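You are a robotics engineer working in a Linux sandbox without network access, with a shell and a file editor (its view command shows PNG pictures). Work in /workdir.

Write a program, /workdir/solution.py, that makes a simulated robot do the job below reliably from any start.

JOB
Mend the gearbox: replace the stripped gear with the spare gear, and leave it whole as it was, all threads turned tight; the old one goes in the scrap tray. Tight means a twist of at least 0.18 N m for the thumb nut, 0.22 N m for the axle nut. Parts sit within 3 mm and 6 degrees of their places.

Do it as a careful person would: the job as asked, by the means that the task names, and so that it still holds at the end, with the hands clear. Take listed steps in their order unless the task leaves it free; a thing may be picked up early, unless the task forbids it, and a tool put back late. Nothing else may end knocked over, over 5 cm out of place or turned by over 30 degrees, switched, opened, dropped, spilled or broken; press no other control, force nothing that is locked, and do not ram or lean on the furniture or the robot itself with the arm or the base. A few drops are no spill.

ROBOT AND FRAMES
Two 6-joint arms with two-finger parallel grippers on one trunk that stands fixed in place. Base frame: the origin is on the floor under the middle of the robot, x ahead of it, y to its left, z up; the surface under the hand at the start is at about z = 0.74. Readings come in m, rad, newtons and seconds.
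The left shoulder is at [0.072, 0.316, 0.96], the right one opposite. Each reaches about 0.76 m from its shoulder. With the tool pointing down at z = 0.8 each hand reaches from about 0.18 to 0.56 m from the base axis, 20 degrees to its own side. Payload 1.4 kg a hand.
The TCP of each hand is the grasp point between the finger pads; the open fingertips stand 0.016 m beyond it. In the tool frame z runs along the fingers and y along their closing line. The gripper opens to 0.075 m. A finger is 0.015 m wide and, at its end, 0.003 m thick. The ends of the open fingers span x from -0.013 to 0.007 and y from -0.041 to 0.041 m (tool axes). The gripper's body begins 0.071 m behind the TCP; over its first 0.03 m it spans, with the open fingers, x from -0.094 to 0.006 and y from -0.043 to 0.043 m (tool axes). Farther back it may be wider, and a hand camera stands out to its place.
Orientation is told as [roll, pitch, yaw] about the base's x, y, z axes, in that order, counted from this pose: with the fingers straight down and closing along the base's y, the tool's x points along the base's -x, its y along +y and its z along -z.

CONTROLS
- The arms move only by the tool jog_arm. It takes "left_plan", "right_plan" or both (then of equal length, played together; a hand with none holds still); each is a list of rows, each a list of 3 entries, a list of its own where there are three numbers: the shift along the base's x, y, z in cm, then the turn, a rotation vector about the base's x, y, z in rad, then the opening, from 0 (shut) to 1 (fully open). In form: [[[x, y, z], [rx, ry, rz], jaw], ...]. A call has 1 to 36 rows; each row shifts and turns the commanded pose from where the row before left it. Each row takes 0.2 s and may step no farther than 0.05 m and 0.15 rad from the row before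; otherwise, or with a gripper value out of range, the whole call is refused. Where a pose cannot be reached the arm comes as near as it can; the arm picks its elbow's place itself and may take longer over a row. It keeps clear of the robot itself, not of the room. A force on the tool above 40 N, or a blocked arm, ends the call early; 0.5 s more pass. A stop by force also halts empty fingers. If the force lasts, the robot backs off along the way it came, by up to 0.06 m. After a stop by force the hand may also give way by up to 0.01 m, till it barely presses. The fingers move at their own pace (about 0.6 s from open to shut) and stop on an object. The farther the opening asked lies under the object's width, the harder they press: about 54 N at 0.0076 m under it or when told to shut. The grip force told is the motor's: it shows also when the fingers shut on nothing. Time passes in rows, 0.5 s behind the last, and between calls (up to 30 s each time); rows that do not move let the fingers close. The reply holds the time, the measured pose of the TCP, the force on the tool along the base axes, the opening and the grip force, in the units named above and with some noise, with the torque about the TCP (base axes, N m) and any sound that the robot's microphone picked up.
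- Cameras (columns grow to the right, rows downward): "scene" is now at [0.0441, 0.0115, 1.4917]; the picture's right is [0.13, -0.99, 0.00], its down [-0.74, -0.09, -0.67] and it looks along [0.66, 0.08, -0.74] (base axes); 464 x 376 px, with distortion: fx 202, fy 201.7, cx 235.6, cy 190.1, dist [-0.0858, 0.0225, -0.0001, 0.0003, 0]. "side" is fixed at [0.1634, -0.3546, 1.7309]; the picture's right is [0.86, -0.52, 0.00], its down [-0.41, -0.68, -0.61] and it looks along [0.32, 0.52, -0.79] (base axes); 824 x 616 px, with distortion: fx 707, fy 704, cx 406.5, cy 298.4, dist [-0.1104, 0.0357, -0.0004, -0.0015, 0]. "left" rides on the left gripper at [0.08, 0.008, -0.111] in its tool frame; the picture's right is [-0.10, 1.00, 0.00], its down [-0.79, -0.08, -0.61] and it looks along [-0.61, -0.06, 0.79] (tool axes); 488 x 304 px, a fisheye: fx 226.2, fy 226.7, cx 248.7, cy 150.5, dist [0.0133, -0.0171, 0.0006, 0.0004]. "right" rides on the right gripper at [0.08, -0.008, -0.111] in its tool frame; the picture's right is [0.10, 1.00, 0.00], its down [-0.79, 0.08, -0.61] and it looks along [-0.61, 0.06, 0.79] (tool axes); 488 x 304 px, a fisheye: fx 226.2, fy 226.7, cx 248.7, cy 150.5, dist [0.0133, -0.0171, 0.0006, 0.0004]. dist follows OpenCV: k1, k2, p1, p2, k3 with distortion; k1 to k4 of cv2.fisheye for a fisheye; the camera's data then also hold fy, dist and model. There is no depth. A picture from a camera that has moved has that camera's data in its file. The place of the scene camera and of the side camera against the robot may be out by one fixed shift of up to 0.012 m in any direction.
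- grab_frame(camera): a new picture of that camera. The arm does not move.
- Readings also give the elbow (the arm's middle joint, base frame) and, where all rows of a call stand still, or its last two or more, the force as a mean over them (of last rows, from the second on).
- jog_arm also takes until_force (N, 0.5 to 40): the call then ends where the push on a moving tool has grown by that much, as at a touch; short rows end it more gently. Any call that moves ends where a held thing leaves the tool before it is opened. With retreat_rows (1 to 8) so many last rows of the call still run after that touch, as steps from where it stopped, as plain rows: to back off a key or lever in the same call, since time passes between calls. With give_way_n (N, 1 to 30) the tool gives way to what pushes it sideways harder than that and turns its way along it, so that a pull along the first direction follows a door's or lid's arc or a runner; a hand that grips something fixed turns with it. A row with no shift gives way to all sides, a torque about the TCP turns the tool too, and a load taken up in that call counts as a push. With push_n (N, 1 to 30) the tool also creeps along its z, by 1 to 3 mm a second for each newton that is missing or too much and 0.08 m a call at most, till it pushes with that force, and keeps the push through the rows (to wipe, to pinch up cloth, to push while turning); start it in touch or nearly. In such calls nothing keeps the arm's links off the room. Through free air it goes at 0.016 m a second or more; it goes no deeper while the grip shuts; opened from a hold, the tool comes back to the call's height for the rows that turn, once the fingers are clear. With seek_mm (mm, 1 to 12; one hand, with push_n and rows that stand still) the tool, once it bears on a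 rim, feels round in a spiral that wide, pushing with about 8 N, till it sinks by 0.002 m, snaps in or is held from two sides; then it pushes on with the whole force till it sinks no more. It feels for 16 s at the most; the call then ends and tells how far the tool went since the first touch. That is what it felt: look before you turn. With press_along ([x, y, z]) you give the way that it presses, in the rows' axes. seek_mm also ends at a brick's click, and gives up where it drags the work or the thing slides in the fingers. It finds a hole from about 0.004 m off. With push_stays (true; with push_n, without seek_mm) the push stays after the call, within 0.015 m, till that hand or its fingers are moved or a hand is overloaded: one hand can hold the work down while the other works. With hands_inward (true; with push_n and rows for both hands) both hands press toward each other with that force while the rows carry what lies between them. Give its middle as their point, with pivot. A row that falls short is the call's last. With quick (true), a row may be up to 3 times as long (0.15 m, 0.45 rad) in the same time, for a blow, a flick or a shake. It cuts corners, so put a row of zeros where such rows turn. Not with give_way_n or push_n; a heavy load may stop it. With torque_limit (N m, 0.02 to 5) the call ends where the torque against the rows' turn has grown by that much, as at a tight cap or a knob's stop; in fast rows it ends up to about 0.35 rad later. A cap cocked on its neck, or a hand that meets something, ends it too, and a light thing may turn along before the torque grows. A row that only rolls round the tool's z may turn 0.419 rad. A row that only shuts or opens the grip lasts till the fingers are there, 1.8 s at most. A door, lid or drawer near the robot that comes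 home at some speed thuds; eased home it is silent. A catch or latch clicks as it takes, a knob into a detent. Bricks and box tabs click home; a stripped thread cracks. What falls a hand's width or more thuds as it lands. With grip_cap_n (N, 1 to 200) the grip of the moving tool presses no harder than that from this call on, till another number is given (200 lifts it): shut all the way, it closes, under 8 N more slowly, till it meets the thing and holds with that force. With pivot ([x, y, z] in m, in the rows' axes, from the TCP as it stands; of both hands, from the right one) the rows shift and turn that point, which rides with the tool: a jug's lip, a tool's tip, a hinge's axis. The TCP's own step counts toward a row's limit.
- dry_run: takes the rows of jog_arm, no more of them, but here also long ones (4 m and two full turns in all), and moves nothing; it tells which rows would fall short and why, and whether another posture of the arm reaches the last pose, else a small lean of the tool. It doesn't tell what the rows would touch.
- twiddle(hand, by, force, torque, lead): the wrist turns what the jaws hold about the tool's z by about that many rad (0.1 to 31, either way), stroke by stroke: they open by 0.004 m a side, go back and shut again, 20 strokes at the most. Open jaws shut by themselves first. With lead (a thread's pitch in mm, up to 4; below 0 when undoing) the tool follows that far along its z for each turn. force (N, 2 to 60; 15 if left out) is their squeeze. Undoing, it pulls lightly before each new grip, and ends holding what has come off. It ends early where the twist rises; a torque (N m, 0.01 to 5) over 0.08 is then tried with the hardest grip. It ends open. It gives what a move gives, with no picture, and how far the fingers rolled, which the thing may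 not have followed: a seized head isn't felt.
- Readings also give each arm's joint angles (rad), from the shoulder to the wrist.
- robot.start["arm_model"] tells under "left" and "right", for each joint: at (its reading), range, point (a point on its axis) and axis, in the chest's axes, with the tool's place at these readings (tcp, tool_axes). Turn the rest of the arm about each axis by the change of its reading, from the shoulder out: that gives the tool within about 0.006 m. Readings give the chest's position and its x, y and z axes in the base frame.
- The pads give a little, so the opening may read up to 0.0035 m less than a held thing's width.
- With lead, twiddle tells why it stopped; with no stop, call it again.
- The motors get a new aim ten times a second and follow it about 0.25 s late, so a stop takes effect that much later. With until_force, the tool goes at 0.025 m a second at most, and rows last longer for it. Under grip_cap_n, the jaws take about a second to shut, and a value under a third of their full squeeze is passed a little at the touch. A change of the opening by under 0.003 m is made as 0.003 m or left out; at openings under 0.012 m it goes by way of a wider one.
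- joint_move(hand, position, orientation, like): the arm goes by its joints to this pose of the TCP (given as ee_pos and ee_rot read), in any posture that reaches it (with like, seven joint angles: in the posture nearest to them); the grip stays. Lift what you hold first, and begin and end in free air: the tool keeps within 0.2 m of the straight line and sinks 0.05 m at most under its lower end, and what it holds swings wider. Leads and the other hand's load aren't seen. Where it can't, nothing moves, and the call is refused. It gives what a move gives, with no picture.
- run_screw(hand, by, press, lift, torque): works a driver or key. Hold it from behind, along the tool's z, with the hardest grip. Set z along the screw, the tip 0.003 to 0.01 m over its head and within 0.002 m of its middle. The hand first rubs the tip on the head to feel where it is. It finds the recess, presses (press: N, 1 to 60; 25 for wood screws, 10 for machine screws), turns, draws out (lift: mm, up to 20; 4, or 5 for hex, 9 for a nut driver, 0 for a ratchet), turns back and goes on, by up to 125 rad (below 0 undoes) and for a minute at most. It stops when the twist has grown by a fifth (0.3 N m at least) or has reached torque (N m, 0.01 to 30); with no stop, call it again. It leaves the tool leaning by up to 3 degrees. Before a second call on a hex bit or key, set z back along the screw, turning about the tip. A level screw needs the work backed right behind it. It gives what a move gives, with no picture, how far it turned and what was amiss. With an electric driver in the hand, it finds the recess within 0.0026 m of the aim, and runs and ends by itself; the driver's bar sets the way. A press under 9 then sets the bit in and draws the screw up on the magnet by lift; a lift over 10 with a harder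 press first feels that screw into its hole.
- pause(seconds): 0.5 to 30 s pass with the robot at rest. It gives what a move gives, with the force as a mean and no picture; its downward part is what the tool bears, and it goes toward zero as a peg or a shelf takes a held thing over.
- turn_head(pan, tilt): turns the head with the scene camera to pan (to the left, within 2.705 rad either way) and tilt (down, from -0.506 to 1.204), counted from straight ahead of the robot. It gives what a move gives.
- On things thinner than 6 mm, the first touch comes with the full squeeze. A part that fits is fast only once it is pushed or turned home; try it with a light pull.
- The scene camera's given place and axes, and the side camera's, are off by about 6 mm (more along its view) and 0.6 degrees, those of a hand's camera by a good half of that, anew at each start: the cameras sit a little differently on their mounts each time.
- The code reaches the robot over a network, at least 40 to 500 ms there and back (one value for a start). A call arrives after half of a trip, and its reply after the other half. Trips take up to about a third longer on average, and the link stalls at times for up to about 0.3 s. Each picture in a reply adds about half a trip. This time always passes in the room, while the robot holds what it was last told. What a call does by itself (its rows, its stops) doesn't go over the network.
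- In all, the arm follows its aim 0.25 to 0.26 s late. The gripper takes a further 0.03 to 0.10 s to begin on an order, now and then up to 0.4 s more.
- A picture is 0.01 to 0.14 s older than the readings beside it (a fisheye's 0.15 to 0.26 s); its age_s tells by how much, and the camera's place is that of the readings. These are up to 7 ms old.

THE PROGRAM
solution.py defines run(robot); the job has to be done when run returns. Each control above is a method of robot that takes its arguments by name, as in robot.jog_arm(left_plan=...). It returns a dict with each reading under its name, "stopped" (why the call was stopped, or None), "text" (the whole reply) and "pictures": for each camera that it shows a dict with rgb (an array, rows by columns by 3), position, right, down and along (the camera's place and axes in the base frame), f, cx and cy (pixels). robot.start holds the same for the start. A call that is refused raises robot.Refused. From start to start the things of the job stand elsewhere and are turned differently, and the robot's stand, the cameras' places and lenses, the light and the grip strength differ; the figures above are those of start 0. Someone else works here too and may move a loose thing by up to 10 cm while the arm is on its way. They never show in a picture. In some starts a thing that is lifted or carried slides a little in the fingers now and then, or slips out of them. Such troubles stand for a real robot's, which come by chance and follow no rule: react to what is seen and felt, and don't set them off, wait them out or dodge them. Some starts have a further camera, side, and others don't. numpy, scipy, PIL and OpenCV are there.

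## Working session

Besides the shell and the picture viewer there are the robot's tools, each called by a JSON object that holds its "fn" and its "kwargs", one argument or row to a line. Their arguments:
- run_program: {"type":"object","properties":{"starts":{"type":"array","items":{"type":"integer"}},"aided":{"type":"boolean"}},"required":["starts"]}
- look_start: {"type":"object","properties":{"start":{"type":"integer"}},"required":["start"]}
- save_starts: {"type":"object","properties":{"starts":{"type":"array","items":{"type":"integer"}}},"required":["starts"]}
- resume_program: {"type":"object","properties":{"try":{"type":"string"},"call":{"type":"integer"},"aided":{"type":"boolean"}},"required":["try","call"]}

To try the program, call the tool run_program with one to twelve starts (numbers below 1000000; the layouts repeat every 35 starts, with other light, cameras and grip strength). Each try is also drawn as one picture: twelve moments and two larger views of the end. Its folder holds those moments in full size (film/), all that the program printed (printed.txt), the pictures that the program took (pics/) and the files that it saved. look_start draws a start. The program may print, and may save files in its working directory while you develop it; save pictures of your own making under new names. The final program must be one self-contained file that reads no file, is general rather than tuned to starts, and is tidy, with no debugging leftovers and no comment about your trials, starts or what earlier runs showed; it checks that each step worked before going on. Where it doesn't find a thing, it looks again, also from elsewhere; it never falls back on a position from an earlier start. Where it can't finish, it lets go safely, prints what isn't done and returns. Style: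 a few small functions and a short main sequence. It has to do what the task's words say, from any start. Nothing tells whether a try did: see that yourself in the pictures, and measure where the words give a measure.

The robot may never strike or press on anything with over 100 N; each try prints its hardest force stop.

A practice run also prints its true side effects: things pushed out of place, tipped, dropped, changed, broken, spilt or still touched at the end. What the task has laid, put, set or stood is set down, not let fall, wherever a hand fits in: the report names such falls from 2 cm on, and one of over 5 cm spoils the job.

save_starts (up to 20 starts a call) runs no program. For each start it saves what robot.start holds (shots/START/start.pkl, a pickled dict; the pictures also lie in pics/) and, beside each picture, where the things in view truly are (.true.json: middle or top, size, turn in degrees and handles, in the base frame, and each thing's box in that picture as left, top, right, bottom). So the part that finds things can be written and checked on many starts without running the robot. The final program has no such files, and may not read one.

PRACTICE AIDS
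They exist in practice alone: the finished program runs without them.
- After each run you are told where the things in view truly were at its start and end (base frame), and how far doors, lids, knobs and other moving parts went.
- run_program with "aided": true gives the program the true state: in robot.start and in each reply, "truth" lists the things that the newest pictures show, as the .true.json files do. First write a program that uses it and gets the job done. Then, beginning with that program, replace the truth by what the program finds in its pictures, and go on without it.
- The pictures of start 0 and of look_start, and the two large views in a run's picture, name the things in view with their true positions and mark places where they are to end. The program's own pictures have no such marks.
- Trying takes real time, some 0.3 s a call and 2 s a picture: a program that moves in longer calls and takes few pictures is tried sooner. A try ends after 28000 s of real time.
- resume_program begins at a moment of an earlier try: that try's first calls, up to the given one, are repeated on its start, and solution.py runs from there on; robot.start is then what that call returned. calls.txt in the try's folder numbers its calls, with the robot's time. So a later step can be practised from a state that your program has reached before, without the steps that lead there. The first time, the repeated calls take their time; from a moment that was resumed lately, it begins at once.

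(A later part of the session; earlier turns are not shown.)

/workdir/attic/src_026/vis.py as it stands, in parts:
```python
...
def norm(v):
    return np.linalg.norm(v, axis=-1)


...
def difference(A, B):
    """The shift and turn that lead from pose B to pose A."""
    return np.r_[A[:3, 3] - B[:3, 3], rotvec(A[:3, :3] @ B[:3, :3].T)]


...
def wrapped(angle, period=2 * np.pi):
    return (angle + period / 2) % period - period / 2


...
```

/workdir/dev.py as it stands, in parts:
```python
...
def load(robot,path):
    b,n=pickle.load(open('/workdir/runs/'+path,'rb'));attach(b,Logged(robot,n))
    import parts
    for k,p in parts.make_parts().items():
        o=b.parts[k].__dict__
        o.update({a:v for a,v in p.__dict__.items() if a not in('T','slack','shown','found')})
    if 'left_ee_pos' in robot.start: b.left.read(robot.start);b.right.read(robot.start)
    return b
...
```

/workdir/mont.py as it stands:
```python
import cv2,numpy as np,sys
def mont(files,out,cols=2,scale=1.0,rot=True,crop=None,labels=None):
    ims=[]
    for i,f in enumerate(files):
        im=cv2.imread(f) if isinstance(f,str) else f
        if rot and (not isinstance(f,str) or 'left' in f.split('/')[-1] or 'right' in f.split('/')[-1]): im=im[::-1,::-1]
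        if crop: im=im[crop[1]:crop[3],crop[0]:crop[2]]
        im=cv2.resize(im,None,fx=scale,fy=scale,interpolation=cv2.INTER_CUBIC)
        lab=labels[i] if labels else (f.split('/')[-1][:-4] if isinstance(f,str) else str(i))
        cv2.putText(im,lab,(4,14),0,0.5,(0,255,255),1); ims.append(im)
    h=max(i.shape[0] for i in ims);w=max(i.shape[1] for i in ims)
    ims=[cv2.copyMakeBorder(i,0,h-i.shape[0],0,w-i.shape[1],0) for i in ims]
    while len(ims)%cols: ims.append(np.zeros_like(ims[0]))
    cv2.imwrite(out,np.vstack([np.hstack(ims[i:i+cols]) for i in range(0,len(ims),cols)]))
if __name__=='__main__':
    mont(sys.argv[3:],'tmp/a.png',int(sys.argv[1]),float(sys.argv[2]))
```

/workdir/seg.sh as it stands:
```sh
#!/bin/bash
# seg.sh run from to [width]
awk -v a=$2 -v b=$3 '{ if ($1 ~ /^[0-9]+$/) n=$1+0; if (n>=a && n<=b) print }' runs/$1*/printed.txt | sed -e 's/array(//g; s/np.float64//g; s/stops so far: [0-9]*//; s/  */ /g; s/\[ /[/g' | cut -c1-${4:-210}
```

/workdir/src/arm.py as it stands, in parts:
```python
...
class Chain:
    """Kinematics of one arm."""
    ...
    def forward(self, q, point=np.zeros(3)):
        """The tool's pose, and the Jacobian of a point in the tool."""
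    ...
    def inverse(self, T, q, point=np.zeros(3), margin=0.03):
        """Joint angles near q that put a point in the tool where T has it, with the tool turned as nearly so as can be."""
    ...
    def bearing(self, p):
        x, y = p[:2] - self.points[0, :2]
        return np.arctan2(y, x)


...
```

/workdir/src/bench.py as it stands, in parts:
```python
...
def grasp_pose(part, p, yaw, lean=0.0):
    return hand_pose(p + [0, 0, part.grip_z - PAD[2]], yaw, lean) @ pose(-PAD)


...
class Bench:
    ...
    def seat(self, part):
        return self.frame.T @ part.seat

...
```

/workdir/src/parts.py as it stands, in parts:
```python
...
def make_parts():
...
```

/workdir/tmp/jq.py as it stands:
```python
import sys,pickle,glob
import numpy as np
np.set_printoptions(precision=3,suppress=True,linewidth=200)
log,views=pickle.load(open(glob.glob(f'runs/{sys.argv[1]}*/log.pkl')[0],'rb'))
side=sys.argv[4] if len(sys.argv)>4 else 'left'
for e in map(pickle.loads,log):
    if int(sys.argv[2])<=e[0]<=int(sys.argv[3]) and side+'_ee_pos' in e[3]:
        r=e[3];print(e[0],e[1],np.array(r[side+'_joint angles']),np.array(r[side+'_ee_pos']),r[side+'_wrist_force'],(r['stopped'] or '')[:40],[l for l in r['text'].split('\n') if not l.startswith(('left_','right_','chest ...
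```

```bash
cd /workdir && cat tmp/tspan.py; cat > tmp/tlean.py <<'E'
import sys,pickle;sys.path.insert(0,'/workdir/src')
from job import *
np.set_printoptions(precision=2,suppress=True,linewidth=200)
start=pickle.load(open('shots/0/start.pkl','rb'))
ch=Chain(start,'left');print(ch.limits.T);print(ch.points);print(ch.axes);print(ch.zero)
P=make_parts()
for ax in ((.457,.25),(.457,.4),(.507,.15),(.507,.25),(.507,.35)):
  for name in('near thumb nut','far thumb nut','axle nut'):
    p=P[name];top=np.array([*ax,.74])+p.seat[:3,3]+[0,0,p.run];b=ch.bearing(top)
    for lean in(0,8,13,20):
        ys=np.radians(np.arange(-150,151,5));Q=[];ok=[]
        for y in ys:
            T=grasp_pose(p,top,y,np.radians(lean));q=ch.inverse(T,np.array([-b,.7,1.4,1,1.57,wrapped(y-b)]),margin=.1)
            Q.append(q);ok.append(norm(difference(T,ch.forward(q)[0]))<.005 and q[2]>.6 and p.sweep[0]<=np.degrees(y)<=p.sweep[1])
        Q=np.array(Q);sp,c=ndimage.label(ok)
        if c:
            k=max(range(1,c+1),key=lambda k:(sp==k).sum());i=sp==k
            print(ax,name,lean,np.degrees(ys[i][[0,-1]]),'ptp',np.ptp(Q[i],axis=0),'elbow min %.2f'%Q[i,2].min(),'j4 max %.2f'%Q[i,3].max())
        else: print(ax,name,lean,'none')
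E
python3 tmp/tlean.py
```

```text
import sys;sys.path.insert(0,'/workdir/src')
from job import *
import pickle,json
class Rb: pass
r=Rb();r.start=pickle.load(open('/workdir/shots/0/start.pkl','rb'))
print(np.array(r.start['arm_model']['left']['range']))
b=Bench(r)
for x in(.457,.507):
  for y in (.15,.2,.25,.3,.35,.4):
    b.frame.T=upright([x,y,.74])
    out=[]
    for n in('axle nut','near thumb nut','far thumb nut'):
        p=b.parts[n];top=b.seat(p)[:3,3]+[0,0,p.run]
        try:
            lo,hi=stroke_span(b,p);m=max(b.left.shortfall(grasp_pose(p,top,w)) for w in np.linspace(lo,hi,20))
            out.append('%s %.0f..%.0f miss %.0f'%(n[:4],np.degrees(lo),np.degrees(hi),m*1e3))
        except Failed as e: out.append(str(e))
    p=b.parts['axle nut'];top=b.seat(p)[:3,3]+[0,0,p.run]
    print(x,y,out,[int(1e3*b.left.shortfall(grasp_pose(p,top,np.radians(w)))) for w in range(-120,121,15)])
print()
for x,y in((.507,.15),(.507,.25),(.507,.3),(.507,.35),(.457,.25),(.457,.4)):
    b.frame.T=upright([x,y,.74]);print(x,y,'   yaw',list(range(-135,121,15)))
    for n,dz in(('axle nut',0),('axle nut',.014),('near thumb nut',0),('near thumb nut',.014),('wheel',.06),('output gear',.108),('bridge',.092),('spacer',.022)):
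        p=b.parts[n];top=b.seat(p)[:3,3]+[0,0,dz]
        print('  %-16s'%n,dz,[int(1e3*b.left.shortfall(grasp_pose(p,top,np.radians(w)),.05)) for w in range(-135,121,15)])
for s in (0,9,4):
    st=pickle.load(open(f'/workdir/shots/{s}/start.pkl','rb'));print(st['chest position'],st['arm_model']['left']['point'][0])
[[-2.58 -1.54  0.03 -1.54  0.03 -2.06]
 [ 3.02  2.06  3.05  1.54  3.11  2.06]]
[[0.06 0.3  0.92]
 [0.07 0.32 0.96]
 [0.1  0.35 1.22]
 [0.24 0.53 1.12]
 [0.26 0.56 1.04]
 [0.23 0.53 1.01]]
[[ 0.    0.   -1.  ]
 [-0.79  0.61  0.  ]
 [-0.79  0.61  0.  ]
 [-0.79  0.61  0.  ]
 [ 0.61  0.79 -0.04]
 [ 0.02  0.03  1.  ]]
[-0.91  0.15  2.08  0.95  1.57 -0.9 ]
(0.457, 0.25) near thumb nut 0 [-100.   95.] ptp [0.2  0.26 0.45 0.19 0.   3.21] elbow min 1.11 j4 max 1.15
(0.457, 0.25) near thumb nut 8 [-100.   90.] ptp [0.09 0.05 0.08 0.16 0.27 3.23] elbow min 1.37 j4 max 1.06
(0.457, 0.25) near thumb nut 13 [-100.   90.] ptp [0.02 0.07 0.12 0.37 0.45 3.3 ] elbow min 1.39 j4 max 1.12
(0.457, 0.25) near thumb nut 20 [-100.   85.] ptp [0.09 0.21 0.37 0.63 0.69 3.32] elbow min 1.33 j4 max 1.18
(0.457, 0.25) far thumb nut 0 [ 35. 115.] ptp [0.05 0.19 0.32 0.13 0.   1.35] elbow min 1.41 j4 max 1.01
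(0.457, 0.25) far thumb nut 8 [ 35. 110.] ptp [0.02 0.04 0.06 0.14 0.06 1.3 ] elbow min 1.59 j4 max 0.97
(0.457, 0.25) far thumb nut 13 [ 35. 110.] ptp [0.   0.05 0.09 0.3  0.1  1.33] elbow min 1.60 j4 max 1.03
(0.457, 0.25) far thumb nut 20 [ 35. 105.] ptp [0.02 0.17 0.28 0.5  0.14 1.29] elbow min 1.55 j4 max 1.08
(0.457, 0.25) axle nut 0 [-115.  110.] ptp [0.22 0.26 0.41 0.15 0.   3.72] elbow min 1.15 j4 max 1.29
(0.457, 0.25) axle nut 8 [-115.  105.] ptp [0.1  0.05 0.07 0.16 0.28 3.75] elbow min 1.38 j4 max 1.23
(0.457, 0.25) axle nut 13 [-115.  105.] ptp [0.02 0.07 0.11 0.35 0.45 3.84] elbow min 1.41 j4 max 1.29
(0.457, 0.25) axle nut 20 [-115.  100.] ptp [0.09 0.23 0.35 0.6  0.7  3.88] elbow min 1.34 j4 max 1.35
(0.457, 0.4) near thumb nut 0 [-100.  100.] ptp [0.22 0.19 0.32 0.13 0.   3.27] elbow min 1.36 j4 max 1.04
(0.457, 0.4) near thumb nut 8 [-100.  100.] ptp [0.1  0.04 0.06 0.14 0.28 3.4 ] elbow min 1.58 j4 max 0.96
(0.457, 0.4) near thumb nut 13 [-100.  100.] ptp [0.02 0.05 0.09 0.31 0.45 3.48] elbow min 1.61 j4 max 0.99
(0.457, 0.4) near thumb nut 20 [-100.  100.] ptp [0.09 0.18 0.31 0.56 0.7  3.61] elbow min 1.56 j4 max 1.05
(0.457, 0.4) far thumb nut 0 [ 35. 115.] ptp [0.08 0.18 0.32 0.14 0.   1.32] elbow min 1.16 j4 max 1.12
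(0.457, 0.4) far thumb nut 8 [ 35. 115.] ptp [0.03 0.04 0.06 0.12 0.11 1.36] elbow min 1.41 j4 max 1.01
(0.457, 0.4) far thumb nut 13 [ 35. 115.] ptp [0.01 0.05 0.09 0.28 0.17 1.4 ] elbow min 1.46 j4 max 1.02
(0.457, 0.4) far thumb nut 20 [ 35. 115.] ptp [0.03 0.17 0.29 0.51 0.26 1.45] elbow min 1.43 j4 max 1.06
(0.457, 0.4) axle nut 0 [-100.  115.] ptp [0.21 0.26 0.42 0.16 0.   3.54] elbow min 1.07 j4 max 1.32
(0.457, 0.4) axle nut 8 [-100.  115.] ptp [0.09 0.05 0.08 0.16 0.28 3.67] elbow min 1.32 j4 max 1.25
(0.457, 0.4) axle nut 13 [-95. 115.] ptp [0.02 0.07 0.11 0.35 0.45 3.66] elbow min 1.35 j4 max 1.29
(0.457, 0.4) axle nut 20 [-90. 115.] ptp [0.09 0.22 0.35 0.58 0.7  3.7 ] elbow min 1.30 j4 max 1.34
(0.507, 0.15) near thumb nut 0 [70. 85.] ptp [0.01 0.09 0.18 0.09 0.   0.27] elbow min 0.62 j4 max 1.38
(0.507, 0.15) near thumb nut 8 none
(0.507, 0.15) near thumb nut 13 [-90.  30.] ptp [0.01 0.06 0.12 0.17 0.39 2.06] elbow min 0.61 j4 max 1.28
(0.507, 0.15) near thumb nut 20 [-100.   50.] ptp [0.07 0.25 0.49 0.54 0.68 2.66] elbow min 0.60 j4 max 1.35
(0.507, 0.15) far thumb nut 0 [ 35. 100.] ptp [0.03 0.22 0.39 0.18 0.   1.11] elbow min 0.95 j4 max 1.22
(0.507, 0.15) far thumb nut 8 [ 35. 100.] ptp [0.01 0.04 0.07 0.11 0.04 1.13] elbow min 1.17 j4 max 1.14
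(0.507, 0.15) far thumb nut 13 [35. 95.] ptp [0.   0.06 0.1  0.27 0.06 1.07] elbow min 1.18 j4 max 1.19
(0.507, 0.15) far thumb nut 20 [35. 95.] ptp [0.01 0.19 0.34 0.51 0.09 1.11] elbow min 1.09 j4 max 1.29
(0.507, 0.15) axle nut 0 [65. 95.] ptp [0.   0.14 0.24 0.11 0.   0.53] elbow min 0.81 j4 max 1.43
(0.507, 0.15) axle nut 8 [-115.   90.] ptp [0.08 0.08 0.15 0.11 0.28 3.5 ] elbow min 0.76 j4 max 1.44
(0.507, 0.15) axle nut 13 [-110.   75.] ptp [0.02 0.08 0.15 0.31 0.45 3.22] elbow min 0.85 j4 max 1.44
(0.507, 0.15) axle nut 20 [-105.   70.] ptp [0.08 0.23 0.41 0.53 0.7  3.13] elbow min 0.86 j4 max 1.42
(0.507, 0.25) near thumb nut 0 [15. 95.] ptp [0.04 0.32 0.6  0.28 0.   1.36] elbow min 0.62 j4 max 1.37
(0.507, 0.25) near thumb nut 8 [-100.   90.] ptp [0.08 0.06 0.11 0.13 0.28 3.24] elbow min 0.98 j4 max 1.20
(0.507, 0.25) near thumb nut 13 [-100.   90.] ptp [0.01 0.08 0.16 0.38 0.45 3.31] elbow min 1.02 j4 max 1.27
(0.507, 0.25) near thumb nut 20 [-100.   85.] ptp [0.08 0.26 0.48 0.68 0.69 3.31] elbow min 0.94 j4 max 1.34
(0.507, 0.25) far thumb nut 0 [ 35. 115.] ptp [0.05 0.24 0.43 0.19 0.   1.36] elbow min 1.01 j4 max 1.19
(0.507, 0.25) far thumb nut 8 [ 35. 110.] ptp [0.02 0.04 0.08 0.13 0.06 1.3 ] elbow min 1.25 j4 max 1.10
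(0.507, 0.25) far thumb nut 13 [ 35. 110.] ptp [0.   0.06 0.11 0.32 0.1  1.33] elbow min 1.27 j4 max 1.16
(0.507, 0.25) far thumb nut 20 [ 35. 105.] ptp [0.02 0.19 0.34 0.54 0.14 1.28] elbow min 1.20 j4 max 1.22
(0.507, 0.25) axle nut 0 [ 45. 110.] ptp [0.03 0.25 0.43 0.18 0.   1.12] elbow min 0.81 j4 max 1.43
(0.507, 0.25) axle nut 8 [-115.  105.] ptp [0.09 0.06 0.11 0.14 0.28 3.76] elbow min 1.00 j4 max 1.36
(0.507, 0.25) axle nut 13 [-115.  105.] ptp [0.02 0.09 0.16 0.38 0.45 3.84] elbow min 1.04 j4 max 1.43
(0.507, 0.25) axle nut 20 [-105.   90.] ptp [0.08 0.24 0.41 0.59 0.7  3.51] elbow min 1.01 j4 max 1.42
(0.507, 0.35) near thumb nut 0 [-100.  100.] ptp [0.19 0.27 0.49 0.22 0.   3.3 ] elbow min 0.88 j4 max 1.25
(0.507, 0.35) near thumb nut 8 [-100.  100.] ptp [0.09 0.05 0.09 0.14 0.28 3.41] elbow min 1.20 j4 max 1.11
(0.507, 0.35) near thumb nut 13 [-100.  100.] ptp [0.02 0.07 0.13 0.36 0.45 3.48] elbow min 1.24 j4 max 1.17
(0.507, 0.35) near thumb nut 20 [-100.  100.] ptp [0.08 0.23 0.42 0.66 0.7  3.59] elbow min 1.15 j4 max 1.26
(0.507, 0.35) far thumb nut 0 [ 35. 115.] ptp [0.06 0.25 0.45 0.21 0.   1.33] elbow min 0.84 j4 max 1.27
(0.507, 0.35) far thumb nut 8 [ 35. 115.] ptp [0.03 0.05 0.08 0.12 0.09 1.38] elbow min 1.16 j4 max 1.12
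(0.507, 0.35) far thumb nut 13 [ 35. 115.] ptp [0.   0.06 0.12 0.31 0.14 1.41] elbow min 1.20 j4 max 1.17
(0.507, 0.35) far thumb nut 20 [ 35. 115.] ptp [0.02 0.21 0.38 0.59 0.21 1.46] elbow min 1.13 j4 max 1.24
(0.507, 0.35) axle nut 0 [-110.  -45.] ptp [0.03 0.25 0.43 0.18 0.   1.12] elbow min 0.81 j4 max 1.43
(0.507, 0.35) axle nut 8 [-105.  115.] ptp [0.09 0.06 0.11 0.14 0.28 3.76] elbow min 1.00 j4 max 1.36
(0.507, 0.35) axle nut 13 [-105.  115.] ptp [0.02 0.09 0.16 0.38 0.45 3.84] elbow min 1.04 j4 max 1.43
(0.507, 0.35) axle nut 20 [-90. 105.] ptp [0.08 0.24 0.41 0.59 0.7  3.51] elbow min 1.01 j4 max 1.42
```

```bash
cd /workdir && ./seg.sh 028_start96 385 460 250; python3 tmp/jq.py 028_start96 405 458 right x | cut -c1-330
```

```text
385 t1010 move l tcp [12.9 -45.9 189.6] yaw -54 miss [13.1 -3. 1.2] F [-4.8 2.6 -1.8] w 47.9 
386 t1014 move l tcp [1.7 -42.8 90. ] yaw -54 miss [1.9 0.1 1. ] F [-0.6 -0.6 0.9] w 47.9 
388 t1015 fit l err [1.5 -0.6 0.1 17.2 56.7 -22.6] box 0.66 
389 t1018 move l tcp [2. -43. 66.3] yaw -54 miss [2.3 -0.1 2.3] F [-0.5 -1.3 1. ] w 47.9 
390 t1020 move l tcp [-3.7 -41.9 62.8] yaw -54 miss [-3.4 1. -1.2] F [-0.3 -0.3 0.7] w 47.9 
391 t1021 nudge [3.4 -1. ] tcp [-1.2 -42.5 63.6] yaw -54
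392 t1022 grip 0 w 27.2 tcp [0.3 -41.9 63.6] yaw -54 
>> lift_off
393 t1025 move l off [-0.9 1.2 41.9 4.7 7.9 313.4] miss [-1.5 0.5 -3.1] F [0.4 0. -2.5] w 27.2 
>> park
394 t1028 move l off [-1.1 0.9 122.8 -0.3 6.2 314.4] miss [-0.3 -0.2 2. ] F [-6. 1.4 -1.8] w 27.2 
395 t1033 move l at [491. 11.3 785.4] miss [9.1 -7. 23.3] F [-4.2 3.1 0.4] w 27.2 
397 t1034 fit l err [0.5 -0.6 -2.9 39.3 52.7 -22.7] box 0.1 stripped gear 93/0.34 hand [-0.8 -0.8 31.9] [-6.1 7.8] at [488.1 14.6 779.3] [([480., 32., 792.]), -69.0, 4)]
397 t1034 fit l err [-12.3 5.9 -3.7 6.2 58.2 -25.7] box 0.76 stripped gear 92/0.33 hand [-0.9 -1. 32. ] [-6.5 9.1] at [480.2 26.1 778.3] [([480., 32., 792.]), -69.0, 4)]
 hold stripped gear 94/0.52 [-0.9 -1. 32.4] [-11.5 18.6] at [480.3 26. 778. ] -70 [([480., 32., 792.]), -69.0, 4)]
>> set_down
398 t1038 move l at [465.6 30. 737.1] miss [-13.6 9.8 1.1] F [-9.4 5.4 10. ] w 27.2 
399 t1041 move l at [465.3 26.6 737.2] miss [-13.9 6.4 6.2] F [-3.2 3.7 10.9] w 27.2 
401 t1043 grip 48 w 48.3 at [460.1 30. 733.6] 
402 t1045 move l tcp [-46.4 -214.7 29.8] yaw -16 miss [1.2 0.1 -24.2] F [-7.5 5.7 -2.7] w 48.3 
>> fetch stripped gear
403 t1048 move l tcp [-30. -225.6 98.3] yaw -16 miss [16.4 -10.9 -6.7] F [-0.7 -0.5 -1.9] w 48.3 
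404 t1054 move l tcp [-204.6 55. 212.1] yaw -0 miss [3.3 0.2 2.1] F [2.4 -1.2 0.5] w 48.3 
406 t1061 move r tcp [-48.1 -224.5 102.2] yaw 56 miss [-2. -0.8 -2.8] F [-2. -1.8 1.8] w 47.9 
407 t1063 move r tcp [-45.7 -224.9 62.8] yaw 56 miss [0.4 -1.2 -1.1] F [0.3 -0.3 1.3] w 47.9 
>> sight stripped gear
409 t1064 fit r err [-0. 0. 0. 0. -0. -0.] box None 
409 t1064 fit r err [0.4 0.8 4.2 -10.4 -10.9 0.6] box None stripped gear 101/0.07 ([465.3, 26.4]), -52) [([464., 33., 754.]), -51.0, 0)]
409 t1064 fit r err [0.8 1.1 3.7 -9.5 -15.8 -3.9] box None stripped gear 103/0.07 ([465.3, 26. ]), -53) [([464., 33., 754.]), -51.0, 0)]
409 t1064 fit r err [-18.1 -6.5 10.9 24. -98.6 -38.3] box None stripped gear 101/0.27 ([464.7, 6.6]), 5) [([464., 33., 754.]), -51.0, 0)]
409 t1064 fit r err [-13.2 -4.2 11.8 -3.9 -1.3 -8.5] box None stripped gear 101/0.20 ([466.7, 9.6]), 6) [([464., 33., 754.]), -51.0, 0)]
409 t1064 fit r err [0.6 -0.3 3.6 23.1 -16.5 1.8] box None stripped gear 78/0.07 ([360.1, 116.6]), -1) [([464., 33., 754.]), -51.0, 0)]
409 t1064 fit r err [0.1 -0.5 3.4 25.9 -16.3 -0.5] box None stripped gear 79/0.07 ([360. , 116.7]), -2) [([464., 33., 754.]), -51.0, 0)]
<< sight False 
411 t1068 move l tcp [-20.8 0.4 219.1] yaw 0 miss [-0.8 0.4 -0.9] F [-4.5 0.5 -0.9] w 48.3 
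413 t1069 fit l err [-8.5 -1.6 -1.8 16.6 25.2 -45.9] box 0.28 
413 t1069 fit l err [0.8 -1.6 -1.6 16.9 53.9 -19.2] box 0.71 
414 t1073 move l tcp [-208.3 55.4 212.8] yaw -0 miss [-0.5 0.6 2.8] F [2.7 -0.7 0.2] w 48.3 
416 t1076 move r tcp [-46.4 -224.4 104.8] yaw 56 miss [-0.6 0. -0.2] F [0. 0. -1.9] w 47.9 
417 t1078 move r tcp [-46. -219.2 105.3] yaw 36 miss [-0.1 1.6 0.3] F [-1.6 -0.9 0.2] w 47.9 
418 t1081 move r tcp [-45.7 -222. 63.3] yaw 36 miss [0.2 -1.2 -0.6] F [-0.1 0.3 1.3] w 47.9 
>> sight stripped gear
420 t1082 fit r err [-0. 0. 0. 0. -0. 0.] box None 
420 t1082 fit r err [7.4 -3.5 0.1 20.8 23.5 -27.8] box None stripped gear 103/0.09 ([465. , 27.5]), 4) [([464., 33., 754.]), -51.0, 0)]
420 t1082 fit r err [6.1 -3.2 0.1 24. 19.4 -18.6] box None stripped gear 103/0.09 ([463.3, 27.2]), 6) [([464., 33., 754.]), -51.0, 0)]
420 t1082 fit r err [-10.4 2.1 8.7 -22.6 3.2 -18.9] box None stripped gear 104/0.14 ([457.3, 2.3]), 2) [([464., 33., 754.]), -51.0, 0)]
420 t1082 fit r err [-13.5 1.9 11.1 -14.7 21.5 -7.8] box None stripped gear 102/0.13 ([460.3, 4.1]), 8) [([464., 33., 754.]), -51.0, 0)]
420 t1082 fit r err [3.2 -2. 0.2 -6.9 -1.6 -15.1] box None stripped gear 48/0.09 ([334.1, 105.9]), 0) [([464., 33., 754.]), -51.0, 0)]
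420 t1082 fit r err [4.4 -1. -0.8 -7.7 9.8 -23. ] box None stripped gear 45/0.12 ([333. , 105.4]), -13) [([464., 33., 754.]), -51.0, 0)]
420 t1082 fit r err [-0. -0.9 -0.5 5.6 0. -4.3] box None stripped gear 31/0.08 ([502.9, 136.2]), 0) [([464., 33., 754.]), -51.0, 0)]
420 t1082 fit r err [0.2 -0.1 -0.4 4. -0.6 -2. ] box None stripped gear 30/0.08 ([502.8, 136.2]), -4) [([464., 33., 754.]), -51.0, 0)]
<< sight False 
422 t1086 move l tcp [-121.7 -149.4 219.3] yaw -29 miss [-1.7 0.6 -0.7] F [-3.3 2.9 -2. ] w 48.3 
424 t1087 fit l err [2.1 5.6 -1. 14.3 59.7 -20.5] box 0.7 
426 t1092 move l tcp [-150.3 49.5 222.1] yaw 46 miss [-0.3 -0.5 2.1] F [2.3 -0.1 0.8] w 48.3 
428 t1093 fit l err [1.1 -3.3 -0.9 10.7 58.6 -27.7] box 0.69 
429 t1097 move l tcp [-208. 55.1 212.3] yaw 0 miss [-0.2 0.3 2.3] F [2.2 1.4 0.8] w 48.3 
431 t1100 move r tcp [-50.7 -217.2 62.9] yaw 36 miss [-1.8 0.6 -1.6] F [0.6 -0.5 1.1] w 47.9 
>> sight stripped gear
433 t1100 fit r err [-0. 0. 0. -0. 0. -0.] box None 
433 t1100 fit r err [1. -2.8 1.2 5.2 -0.7 -20.4] box None stripped gear 100/0.09 ([463.4, 31.4]), 3) [([464., 33., 754.]), -51.0, 0)]
433 t1100 fit r err [0.7 -2.5 1.3 10.7 -5. -13.6] box None stripped gear 100/0.09 ([462.8, 31.8]), 4) [([464., 33., 754.]), -51.0, 0)]
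433 t1100 fit r err [-10.3 2.7 9.4 -14. -0.6 -16.8] box None stripped gear 105/0.13 ([457.5, 5.2]), 1) [([464., 33., 754.]), -51.0, 0)]
433 t1100 fit r err [-11.1 4. 9.3 -27.3 -19.8 -21. ] box None stripped gear 103/0.14 ([460.1, 6.3]), 7) [([464., 33., 754.]), -51.0, 0)]
433 t1100 fit r err [3.2 -1.9 0. -0.5 4. -16.5] box None stripped gear 51/0.10 ([331.1, 108.9]), 1) [([464., 33., 754.]), -51.0, 0)]
433 t1100 fit r err [2.8 -2. 0.4 -4.1 6.9 -14.4] box None stripped gear 49/0.09 ([330.2, 108.8]), 0) [([464., 33., 754.]), -51.0, 0)]
433 t1100 fit r err [-0.5 2.4 0.1 -3.3 -2.1 9.1] box None stripped gear 24/0.09 ([506.5, 132.6]), 0) [([464., 33., 754.]), -51.0, 0)]
433 t1100 fit r err [-1.2 2.9 0. 1.5 -3. 10.4] box None stripped gear 23/0.08 ([507.2, 132.2]), -4) [([464., 33., 754.]), -51.0, 0)]
<< sight False 
435 t1105 move l tcp [-200.2 -99.9 217.5] yaw 0 miss [-0.2 0.1 -2.5] F [-1.7 1.5 -0.8] w 48.3 
437 t1106 fit l err [0.3 5.6 -0.8 15.6 53.6 -21.2] box 0.63 
439 t1110 move l tcp [25.9 -212.8 225.8] yaw 45 miss [25.9 -12.8 5.8] F [-3.9 1.7 -1.9] w 48.3 
441 t1111 fit l err [-6.7 2.4 -10.8 13.1 67.8 -20.6] box 0.68 
Trouble: the stripped gear was not found.
>> free_hands
>> scrap stripped gear
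452 t1120 move r tcp [-50.2 -218.6 62.5] yaw 36 miss [0.4 -0.9 -42.5] F [0. -0.1 0. ] w 47.9 
Trouble: the right arm was stopped: out of reach.
>> free_hands
>> scrap stripped gear
456 t1124 move r tcp [-50.1 -218.5 62.6] yaw 36 miss [0.1 0.1 -42.4] F [-0.6 1.2 0.3] w 47.9 
Trouble: the right arm was stopped: out of reach.
>> free_hands
>> scrap stripped gear
460 t1127 move r tcp [-50.6 -218.7 66.8] yaw 36 miss [-0.5 -0.2 -38.2] F [0.5 -0.1 -0.9] w 47.9 
Trouble: the right arm was stopped: out of reach.
>> free_hands
>> scrap stripped gear
405 joint_move [0.    0.065 0.    1.888 1.229 1.576 0.005] [ 0.293 -0.301  0.949] [0.6, -0.8, 0.4]  []
406 jog_arm [ 0.604  0.562  0.     1.909 -0.188  1.283 -0.241] [0.46  0.021 0.842] [-2.0, -1.8, 1.8]  ["right joints allow a turn about the tool's z of: [2.269, -1.745]"]
407 jog_arm [ 0.597  0.665  0.     1.936 -0.325  1.276 -0.239] [0.462 0.02  0.803] [0.3, -0.3, 1.3]  ["right joints allow a turn about the tool's z of: [2.269, -1.745]"]
408 joint_move [ 0.599  0.665  0.     1.936 -0.326  1.278 -0.239] [0.462 0.021 0.803] [0.7, 0.0, -1.0]  []
411 jog_arm [ 0.599  0.665  0.     1.936 -0.326  1.278 -0.239] [0.462 0.021 0.803] [0.3, -0.3, -0.3]  ["left joints allow a turn about the tool's z of: [2.269, -1.92]"]
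412 joint_move [ 0.599  0.665  0.     1.936 -0.326  1.278 -0.239] [0.462 0.021 0.803] [0.0, -0.1, -0.3]  []
414 jog_arm [ 0.599  0.665  0.     1.936 -0.326  1.278 -0.239] [0.462 0.021 0.803] [0.0, 0.2, 0.3]  ["left joints allow a turn about the tool's z of: [2.094, -2.094]"]
415 joint_move [ 0.599  0.665  0.     1.936 -0.326  1.278 -0.239] [0.462 0.021 0.803] [0.5, 0.5, -0.8]  []
416 jog_arm [ 0.6    0.559  0.     1.908 -0.194  1.276 -0.239] [0.461 0.021 0.845] [0.0, 0.0, -1.9]  ["right joints allow a turn about the tool's z of: [2.269, -1.745]"]
417 jog_arm [ 0.695  0.55   0.     1.93  -0.241  1.623  0.04 ] [0.462 0.026 0.845] [-1.6, -0.9, 0.2]  ["right joints allow a turn about the tool's z of: [1.92, -2.094]"]
418 jog_arm [ 0.689  0.654  0.     1.965 -0.379  1.62   0.038] [0.462 0.023 0.803] [-0.1, 0.3, 1.3]  ["right joints allow a turn about the tool's z of: [1.92, -2.094]"]
419 joint_move [ 0.691  0.654  0.     1.965 -0.38   1.621  0.04 ] [0.462 0.023 0.803] [0.7, 0.1, 0.2]  []
422 jog_arm [ 0.689  0.654  0.     1.965 -0.38   1.621  0.04 ] [0.462 0.023 0.803] [-1.2, -0.9, 0.1]  ["left joints allow a turn about the tool's z of: [0.0, -2.094]"]
423 joint_move [ 0.689  0.654  0.     1.965 -0.38   1.621  0.04 ] [0.462 0.023 0.803] [0.5, 0.3, 0.3]  []
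426 jog_arm [ 0.689  0.654  0.     1.965 -0.38   1.621  0.04 ] [0.462 0.023 0.803] [0.4, 0.2, -0.3]  ["left joints allow a turn about the tool's z of: [3.142, -1.222]"]
427 joint_move [ 0.689  0.654  0.     1.965 -0.38   1.621  0.04 ] [0.462 0.023 0.803] [0.4, 0.4, -0.4]  []
429 jog_arm [ 0.689  0.654  0.     1.965 -0.38   1.621  0.04 ] [0.462 0.023 0.803] [-0.3, 0.0, 0.5]  ["left joints allow a turn about the tool's z of: [2.094, -2.094]"]
430 joint_move [ 0.689  0.654  0.     1.965 -0.38   1.621  0.04 ] [0.462 0.023 0.803] [0.0, -0.3, -0.9]  []
431 jog_arm [ 0.707  0.653  0.     1.972 -0.386  1.634  0.051] [0.457 0.028 0.803] [0.6, -0.5, 1.1]  ["right joints allow a turn about the tool's z of: [1.92, -2.094]"]
432 joint_move [ 0.705  0.654  0.     1.97  -0.386  1.632  0.049] [0.458 0.028 0.803] [0.7, -0.6, -0.5]  []
435 jog_arm [ 0.705  0.653  0.     1.97  -0.386  1.632  0.049] [0.458 0.028 0.803] [0.3, 0.9, 1.0]  ["left joints allow a turn about the tool's z of: [2.793, -1.571]"]
436 joint_move [ 0.705  0.653  0.     1.97  -0.386  1.632  0.049] [0.458 0.028 0.803] [0.2, 0.4, 0.4]  []
439 jog_arm [ 0.705  0.653  0.     1.97  -0.384  1.632  0.049] [0.457 0.027 0.803] [0.2, 0.2, -0.5]  ["left joints allow a turn about the tool's z of: [0.0, -0.698]"]
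440 joint_move [ 0.705  0.653  0.     1.97  -0.384  1.632  0.049] [0.457 0.027 0.803] [-0.8, 0.0, 0.4]  []
443 turn_head [ 0.705  0.653  0.     1.97  -0.384  1.632  0.049] [0.457 0.027 0.803] [0.1, 0.2, 0.2]  []
445 turn_head [ 0.705  0.653  0.     1.97  -0.384  1.632  0.049] [0.457 0.027 0.803] [0.2, 1.1, 0.2]  []
447 turn_head [ 0.705  0.653  0.     1.97  -0.384  1.632  0.049] [0.457 0.027 0.803] [-0.6, -0.4, 0.2]  []
449 joint_move [ 0.705  0.653  0.     1.97  -0.384  1.632  0.049] [0.457 0.027 0.803] [0.2, 0.2, 0.4]  []
450 joint_move [ 0.705  0.653  0.     1.97  -0.384  1.632  0.049] [0.457 0.027 0.803] [-0.8, 0.4, -0.8]  []
451 jog_arm [ 0.703  0.653  0.     1.97  -0.382  1.632  0.051] [0.458 0.027 0.803] [-0.1, 1.0, -1.6]  ['right hand out of reach, approached as far as the arm can: row 1 (row 1: the arm would meet the other arm; short by 0.004 m and 0.0 rad)', "right joints allow a turn about the tool's z of: [1.92, -2.094]"]
452 joint_move [ 0.703  0.653  0.     1.97  -0.38   1.632  0.049] [0.458 0.026 0.802] [0.0, -0.1, 0.0]  []
453 joint_move [ 0.703  0.653  0.     1.97  -0.38   1.632  0.049] [0.458 0.026 0.802] [0.2, 0.5, -1.3]  []
454 joint_move [ 0.703  0.653  0.     1.97  -0.38   1.632  0.049] [0.458 0.026 0.802] [0.6, -0.6, 0.8]  []
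455 jog_arm [ 0.703  0.653  0.     1.97  -0.38   1.632  0.051] [0.458 0.027 0.803] [-0.7, -0.4, -1.7]  ['right hand out of reach, approached as far as the arm can: row 1 (row 1: the arm would meet the other arm; short by 0.012 m and 0.017 rad)', "right joints allow a turn about the tool's z of: [1.92, -2.094]"]
456 joint_move [ 0.703  0.653  0.     1.97  -0.38   1.632  0.049] [0.458 0.027 0.803] [-0.6, 1.2, 0.3]  []
457 joint_move [ 0.703  0.653  0.     1.97  -0.38   1.632  0.049] [0.458 0.027 0.803] [-0.6, 0.6, -0.2]  []
458 joint_move [ 0.703  0.653  0.     1.97  -0.38   1.632  0.049] [0.458 0.027 0.803] [-0.3, 0.1, -0.3]  []
```

```bash
cd /workdir && python3 ov.py 028_start96 2 2 397,409,420,433 plain
```

```text
(no output)
```

View /workdir/tmp/a.png

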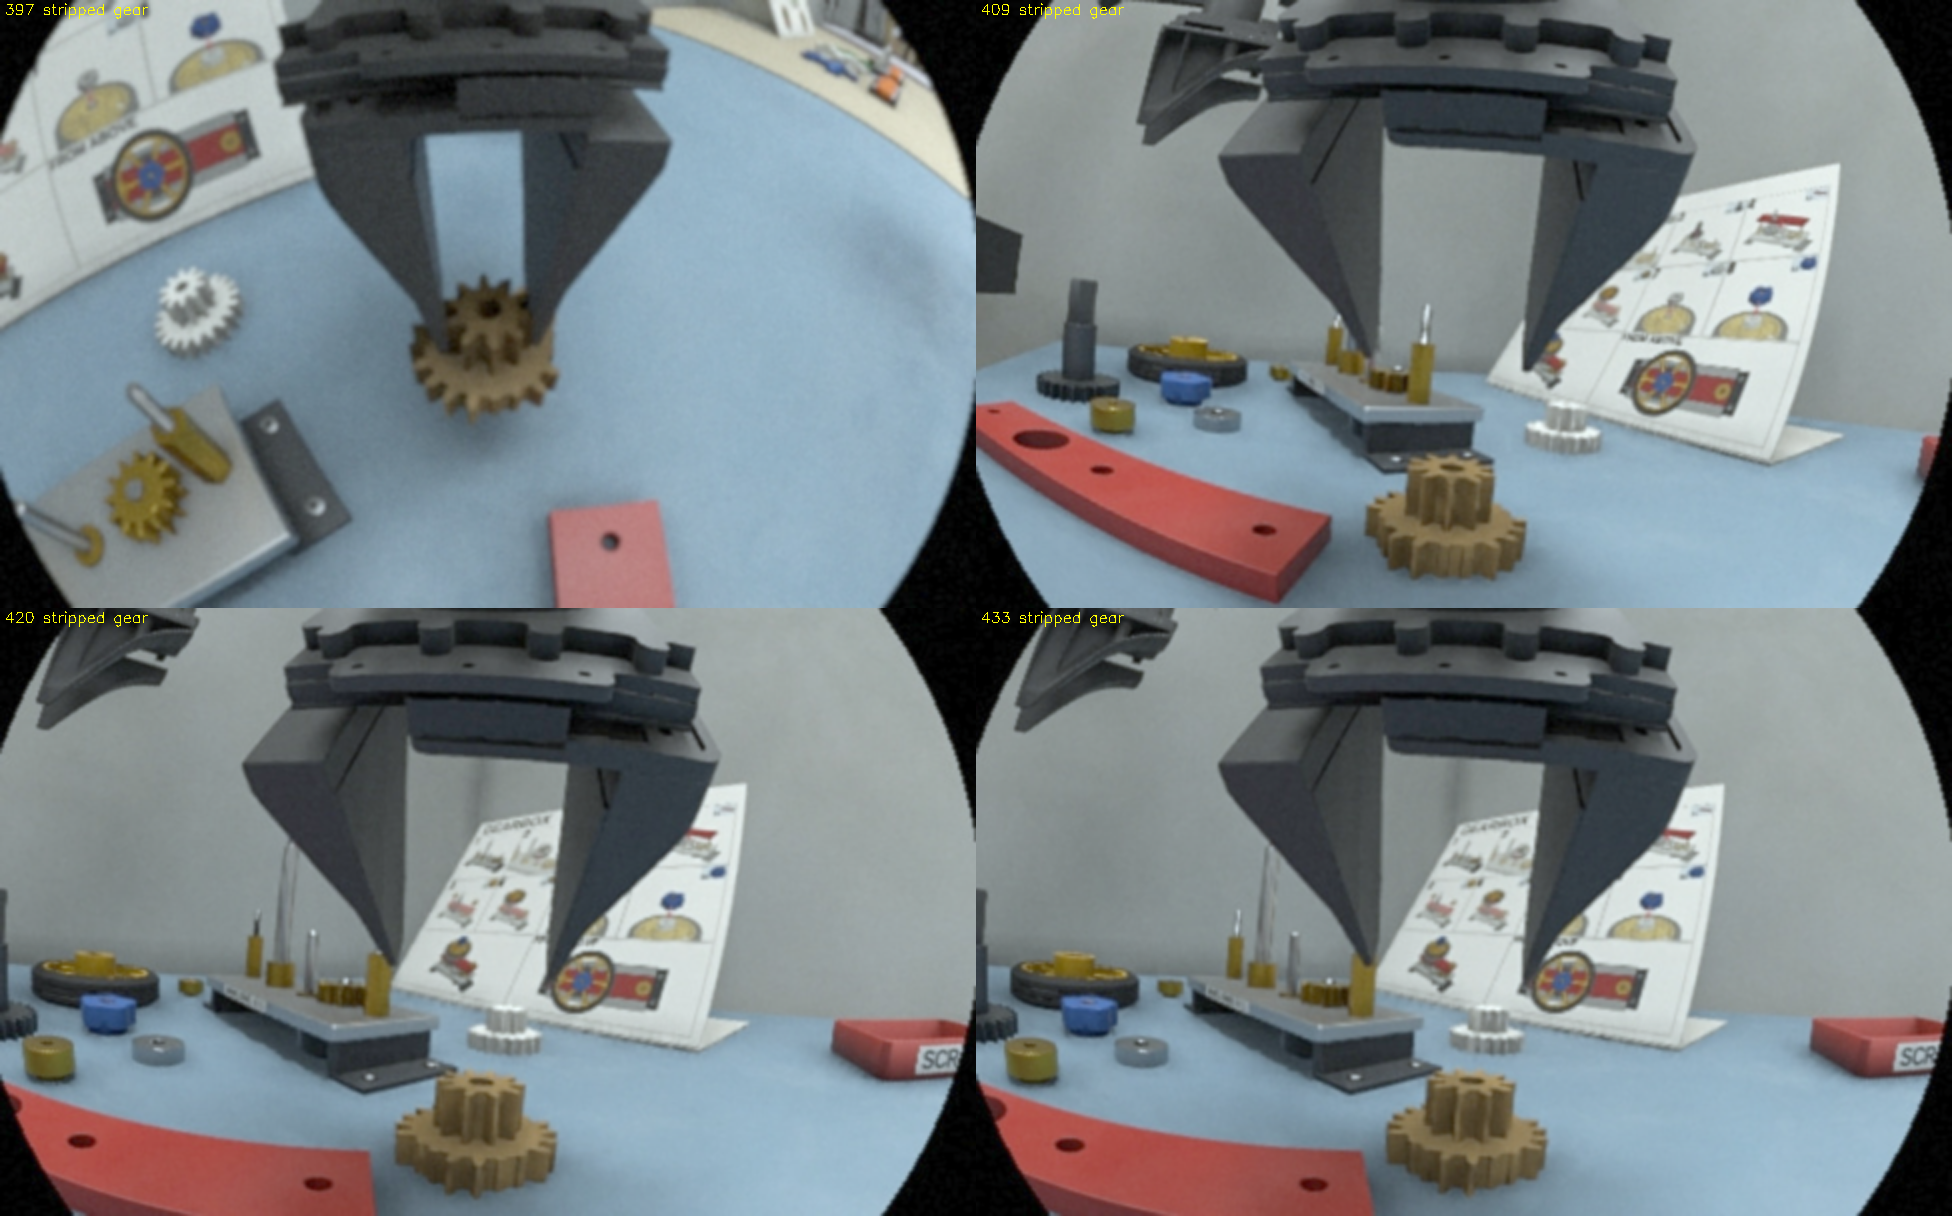

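```bash
cd /workdir && ./seg.sh 028_start103 0 110 200 | head -90; ls runs/028_start103/pics | head -50; cat tmp/tfind.py
```

```text
>> survey
2 t3 move r tcp [397.7 -302.5 968.4] yaw 1 miss [-0.4 0. -1.6] F [-3.8 0. -2.1] w 75.0 
3 t6 move r tcp [281.4 -199. 972.4] yaw 51 miss [1.4 1. 2.4] F [1.8 1.2 0.7] w 75.0 
4 calibrate right 0.91 [-5.3 2.5 0.2 2. -1.9 -4.6]
6 t10 move l tcp [395.8 308.1 968.5] yaw -0 miss [-2.3 0.6 -1.5] F [-2.7 -0.3 -1.6] w 75.0 
7 t13 move l tcp [279.2 200.4 972.6] yaw -52 miss [-0.8 0.4 2.6] F [1.8 -0.9 -0.2] w 75.0 
8 calibrate left 0.84 [-3.6 3. 1.4 -1.3 -1.7 -1.4]
9 t17 move r tcp [295.9 -302.1 948.9] yaw -0 miss [-4.1 -2.2 -1.1] F [-2. 0.7 -0.9] w 75.0 
>> find_gearbox
11 t21 move l tcp [408.4 258.2 986.5] yaw -0 miss [-1.6 -1.8 -3.5] F [-3.2 0.1 -1.7] w 75.0 
13 t22 fit l err [-1.1 2.3 0.2 8.8 5.7 -68.2] box 0.69 
>> square_up
14 t25 move l tcp [-39.8 -49.4 244.7] yaw 0 miss [0.2 0.6 -2.3] F [-3.5 1.7 -1.8] w 75.0 
15 t27 move l tcp [-38. -48.9 199.2] yaw 0 miss [2. 1.1 -0.8] F [0.3 -0.3 0.9] w 75.0 
17 t28 fit l err [-1.8 1.4 0.5 19.3 2.6 -70.1] box 0.72 
17 t28 fit l err [-1.8 1.4 0.5 19.3 2.6 -70.1] box 0.72 
18 t32 move l tcp [-41.3 49.8 197.4] yaw 0 miss [-1.3 -0.2 -2.6] F [-3.6 -1.5 -1. ] w 75.0 
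20 t33 fit l err [8.1 -2.4 0.7 16.6 5.7 -65.9] box 0.73 
20 t33 fit l err [8.1 -2.4 0.7 16.6 5.7 -65.9] box 0.73 
21 t37 move l tcp [-39.1 -50. 200.5] yaw 0 miss [0.9 -0. 0.5] F [-2.1 0.9 -0.6] w 75.0 
23 t38 fit l err [-0.2 1.4 0.4 17.7 5.4 34.7] box 0.72 
23 t38 fit l err [-0.2 1.4 0.4 17.7 5.3 34.7] box 0.72 
24 t42 move l tcp [-41.9 -159.2 198.9] yaw -0 miss [-1.9 0.8 -1.1] F [-3.9 2. -1.1] w 75.0 
26 t43 fit l err [-1.4 2.7 0.4 21.2 6.6 31.8] box 0.69 
26 t43 fit l err [-1.4 2.7 0.4 21.2 6.6 31.8] box 0.69 
27 t49 move l tcp [-198.6 100.5 232.1] yaw 0 miss [-1.3 0.5 2.1] F [2.5 0. 0.2] w 75.0 
31 t55 move l tcp [-22.3 -1.4 218.4] yaw 0 miss [-2.3 -1.4 -1.6] F [-4.2 0.7 -0.8] w 75.0 
33 t56 fit l err [-0. -0.5 0.9 15.6 7.8 40.9] box 0.7 
35 t60 move l tcp [-119.6 -150.6 222.4] yaw -28 miss [0.4 -0.6 2.4] F [2.8 -0.6 1. ] w 75.0 
37 t60 fit l err [-0.3 2.6 0.4 21.1 10.6 39.8] box 0.72 
39 t66 move l tcp [-148.2 49. 219.4] yaw 46 miss [1.8 -1. -0.6] F [-2.4 -0.8 -0.9] w 75.0 
41 t66 fit l err [0.6 -1.4 0.6 12.6 9.2 35.6] box 0.64 
43 t70 move l tcp [-199.8 -102.1 218. ] yaw 0 miss [0.2 -2.1 -2. ] F [-1.5 0.8 -1.3] w 75.0 
45 t71 fit l err [1.4 3.4 2. 20. 13. 43.7] box 0.72 
47 t75 move l tcp [-1.3 -199.8 220.8] yaw 46 miss [-1.3 0.2 0.8] F [-4.8 2.8 -2.4] w 75.0 
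49 t76 fit l err [0.9 3.3 0.6 24.5 10.4 36.4] box 0.68 
Trouble: the spare gear was not found.
>> free_hands
>> survey
60 t86 move r tcp [-162.9 -600.3 232.3] yaw 0 miss [-1.5 0.2 2.3] F [1. -0.2 -1.8] w 75.0 
61 t90 move r tcp [-177.1 -496.5 227.7] yaw 52 miss [0.2 2.2 -2.3] F [-2.1 -1.4 -1.4] w 75.0 
62 calibrate right 0.91 [-5.3 2.4 0.2 1.9 -2.1 -4.9]
64 t92 move l tcp [-1.7 -198.5 230.2] yaw 46 miss [-0.3 1. 0.2] F [-4.1 2.4 -2.5] w 75.0 
65 t97 move l tcp [-177.5 -98.8 232.9] yaw -51 miss [-0.2 -0.1 2.9] F [2.5 -1.2 1.2] w 75.0 
66 calibrate left 0.79 [-3.5 3. 1.7 -0.5 -3.8 -1.7]
67 t101 move r tcp [-156.5 -598.2 206.5] yaw 0 miss [0.8 0.4 -3.5] F [-2.7 1.1 -0.6] w 75.0 
>> find_gearbox
69 t105 move l tcp [-47.1 -40.4 246.4] yaw -0 miss [0.2 -1.7 -3.6] F [-1.9 0. -2. ] w 75.0 
71 t106 fit l err [-0.1 8.2 0. 8.6 10.3 -15.6] box 0.69 
>> square_up
72 t109 move l tcp [-40.6 -51.6 244.8] yaw -0 miss [-0.6 -1.6 -1.4] F [-4.1 0.5 -1.4] w 75.0 
73 t111 move l tcp [-38.1 -49.9 200.2] yaw -0 miss [1.9 0.1 0.2] F [0.2 0.2 1.5] w 75.0 
75 t112 fit l err [-0.3 8.6 0.6 17.7 4.9 -15.8] box 0.72 
75 t112 fit l err [-0.3 8.6 0.6 17.7 4.9 -15.8] box 0.72 
76 t116 move l tcp [-41.7 51.2 198.4] yaw -0 miss [-1.7 1.2 -1.6] F [-3.6 -1.8 -1.1] w 75.0 
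78 t117 fit l err [6.6 4.6 0.9 16.5 8. -12.6] box 0.71 
78 t117 fit l err [6.6 4.6 0.9 16.5 8. -12.6] box 0.71 
79 t121 move l tcp [-38.4 -51.6 200.3] yaw -0 miss [1.6 -1.6 0.3] F [-2.8 0.5 -0.7] w 75.0 
81 t122 fit l err [-0.3 1.6 0.5 17.5 7.6 35.1] box 0.71 
81 t122 fit l err [-0.3 1.6 0.5 17.5 7.6 35.1] box 0.71 
82 t126 move l tcp [-41. -160.9 197.8] yaw -0 miss [-1. -0.9 -2.2] F [-3.3 1.8 -0.8] w 75.0 
84 t126 fit l err [-0.9 2.6 0.8 20.8 9. 33.6] box 0.69 
84 t126 fit l err [-0.9 2.7 0.8 20.8 9. 33.6] box 0.69 
85 t133 move l tcp [-199.5 101.1 231. ] yaw 0 miss [-2.1 1.1 1. ] F [2.3 -0.3 1.2] w 75.0 
88 t138 move l tcp [-22.8 1. 218.4] yaw 0 miss [-2.8 1. -1.6] F [-3.2 0.2 -1.4] w 75.0 
90 t138 fit l err [-0.2 -0.9 1. 18.1 11.2 40. ] box 0.7 
92 t142 move l tcp [-119.6 -152.7 223.2] yaw -29 miss [0.4 -2.7 3.2] F [2.6 -0.8 1.6] w 75.0 
94 t143 fit l err [-0.2 2.7 0.3 21.3 12.9 38.5] box 0.72 
96 t148 move l tcp [-149.1 49.5 219.3] yaw 46 miss [0.9 -0.5 -0.7] F [-2.3 -0.7 -0.7] w 75.0 
98 t149 fit l err [0.8 -1.4 0.9 12. 10.8 35. ] box 0.65 
100 t153 move l tcp [-199. -100.9 217.6] yaw 0 miss [1. -0.9 -2.4] F [-0.7 1.8 -2. ] w 75.0 
102 t154 fit l err [1.5 3.6 2.3 20.4 17. 41.6] box 0.72 
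104 t158 move l tcp [-0.4 -200.4 219.7] yaw 46 miss [-0.4 -0.4 -0.3] F [-3.7 2.3 -1.5] w 75.0 
106 t159 fit l err [1.2 3. 1. 20.9 12.7 37. ] box 0.68 
Trouble: the spare gear was not found.
>> free_hands
>> survey
000_left.json
000_left.png
000_right.json
000_right.png
000_scene.json
000_scene.png
000_side.json
000_side.png
005_right.json
005_right.png
010_left.json
010_left.png
016_left.json
016_left.png
021_left.json
021_left.png
025_left.json
025_left.png
029_left.json
029_left.png
033_left.json
033_left.png
037_scene.json
037_scene.png
038_scene.json
038_scene.png
041_left.json
041_left.png
042_scene.json
042_scene.png
045_left.json
045_left.png
046_scene.json
046_scene.png
050_left.json
050_left.png
051_scene.json
051_scene.png
054_left.json
054_left.png
055_scene.json
055_scene.png
058_left.json
058_left.png
059_scene.json
059_scene.png
061_scene.json
061_scene.png
063_scene.json
063_scene.png
import sys;sys.path.insert(0,'/workdir/src')
from arm import *
import pickle,json,glob,time
np.set_printoptions(precision=0,suppress=True,linewidth=200)
P=make_parts()
print({k:p.is_long for k,p in P.items()})
for s in range(35):
    st=pickle.load(open(f'/workdir/shots/{s}/start.pkl','rb'));th={}
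    for f in glob.glob(f'/workdir/shots/{s}/pics/*.true.json'):
        for t in json.load(open(f))['things']:
            th[t['name']]=t.get('centre',t.get('top'))
    v=View(st['pictures']['scene']);out=[];t0=time.time()
    for n,tn,z in(('wheel','drive wheel',.836),('spare gear','spare gear',.74),('tray','scrap tray',.74)):
        c=likely_poses(v,P[n],np.array([.55,.1,z]),.45)
        out.append(' '.join('%.2f:%3.0f'%(q,norm(T[:2,3]-th[tn][:2])*1e3) for q,T in c[:3]).ljust(28))
    print('%2d'%s,*out,'%.1f'%(time.time()-t0),sep=' | ')
```

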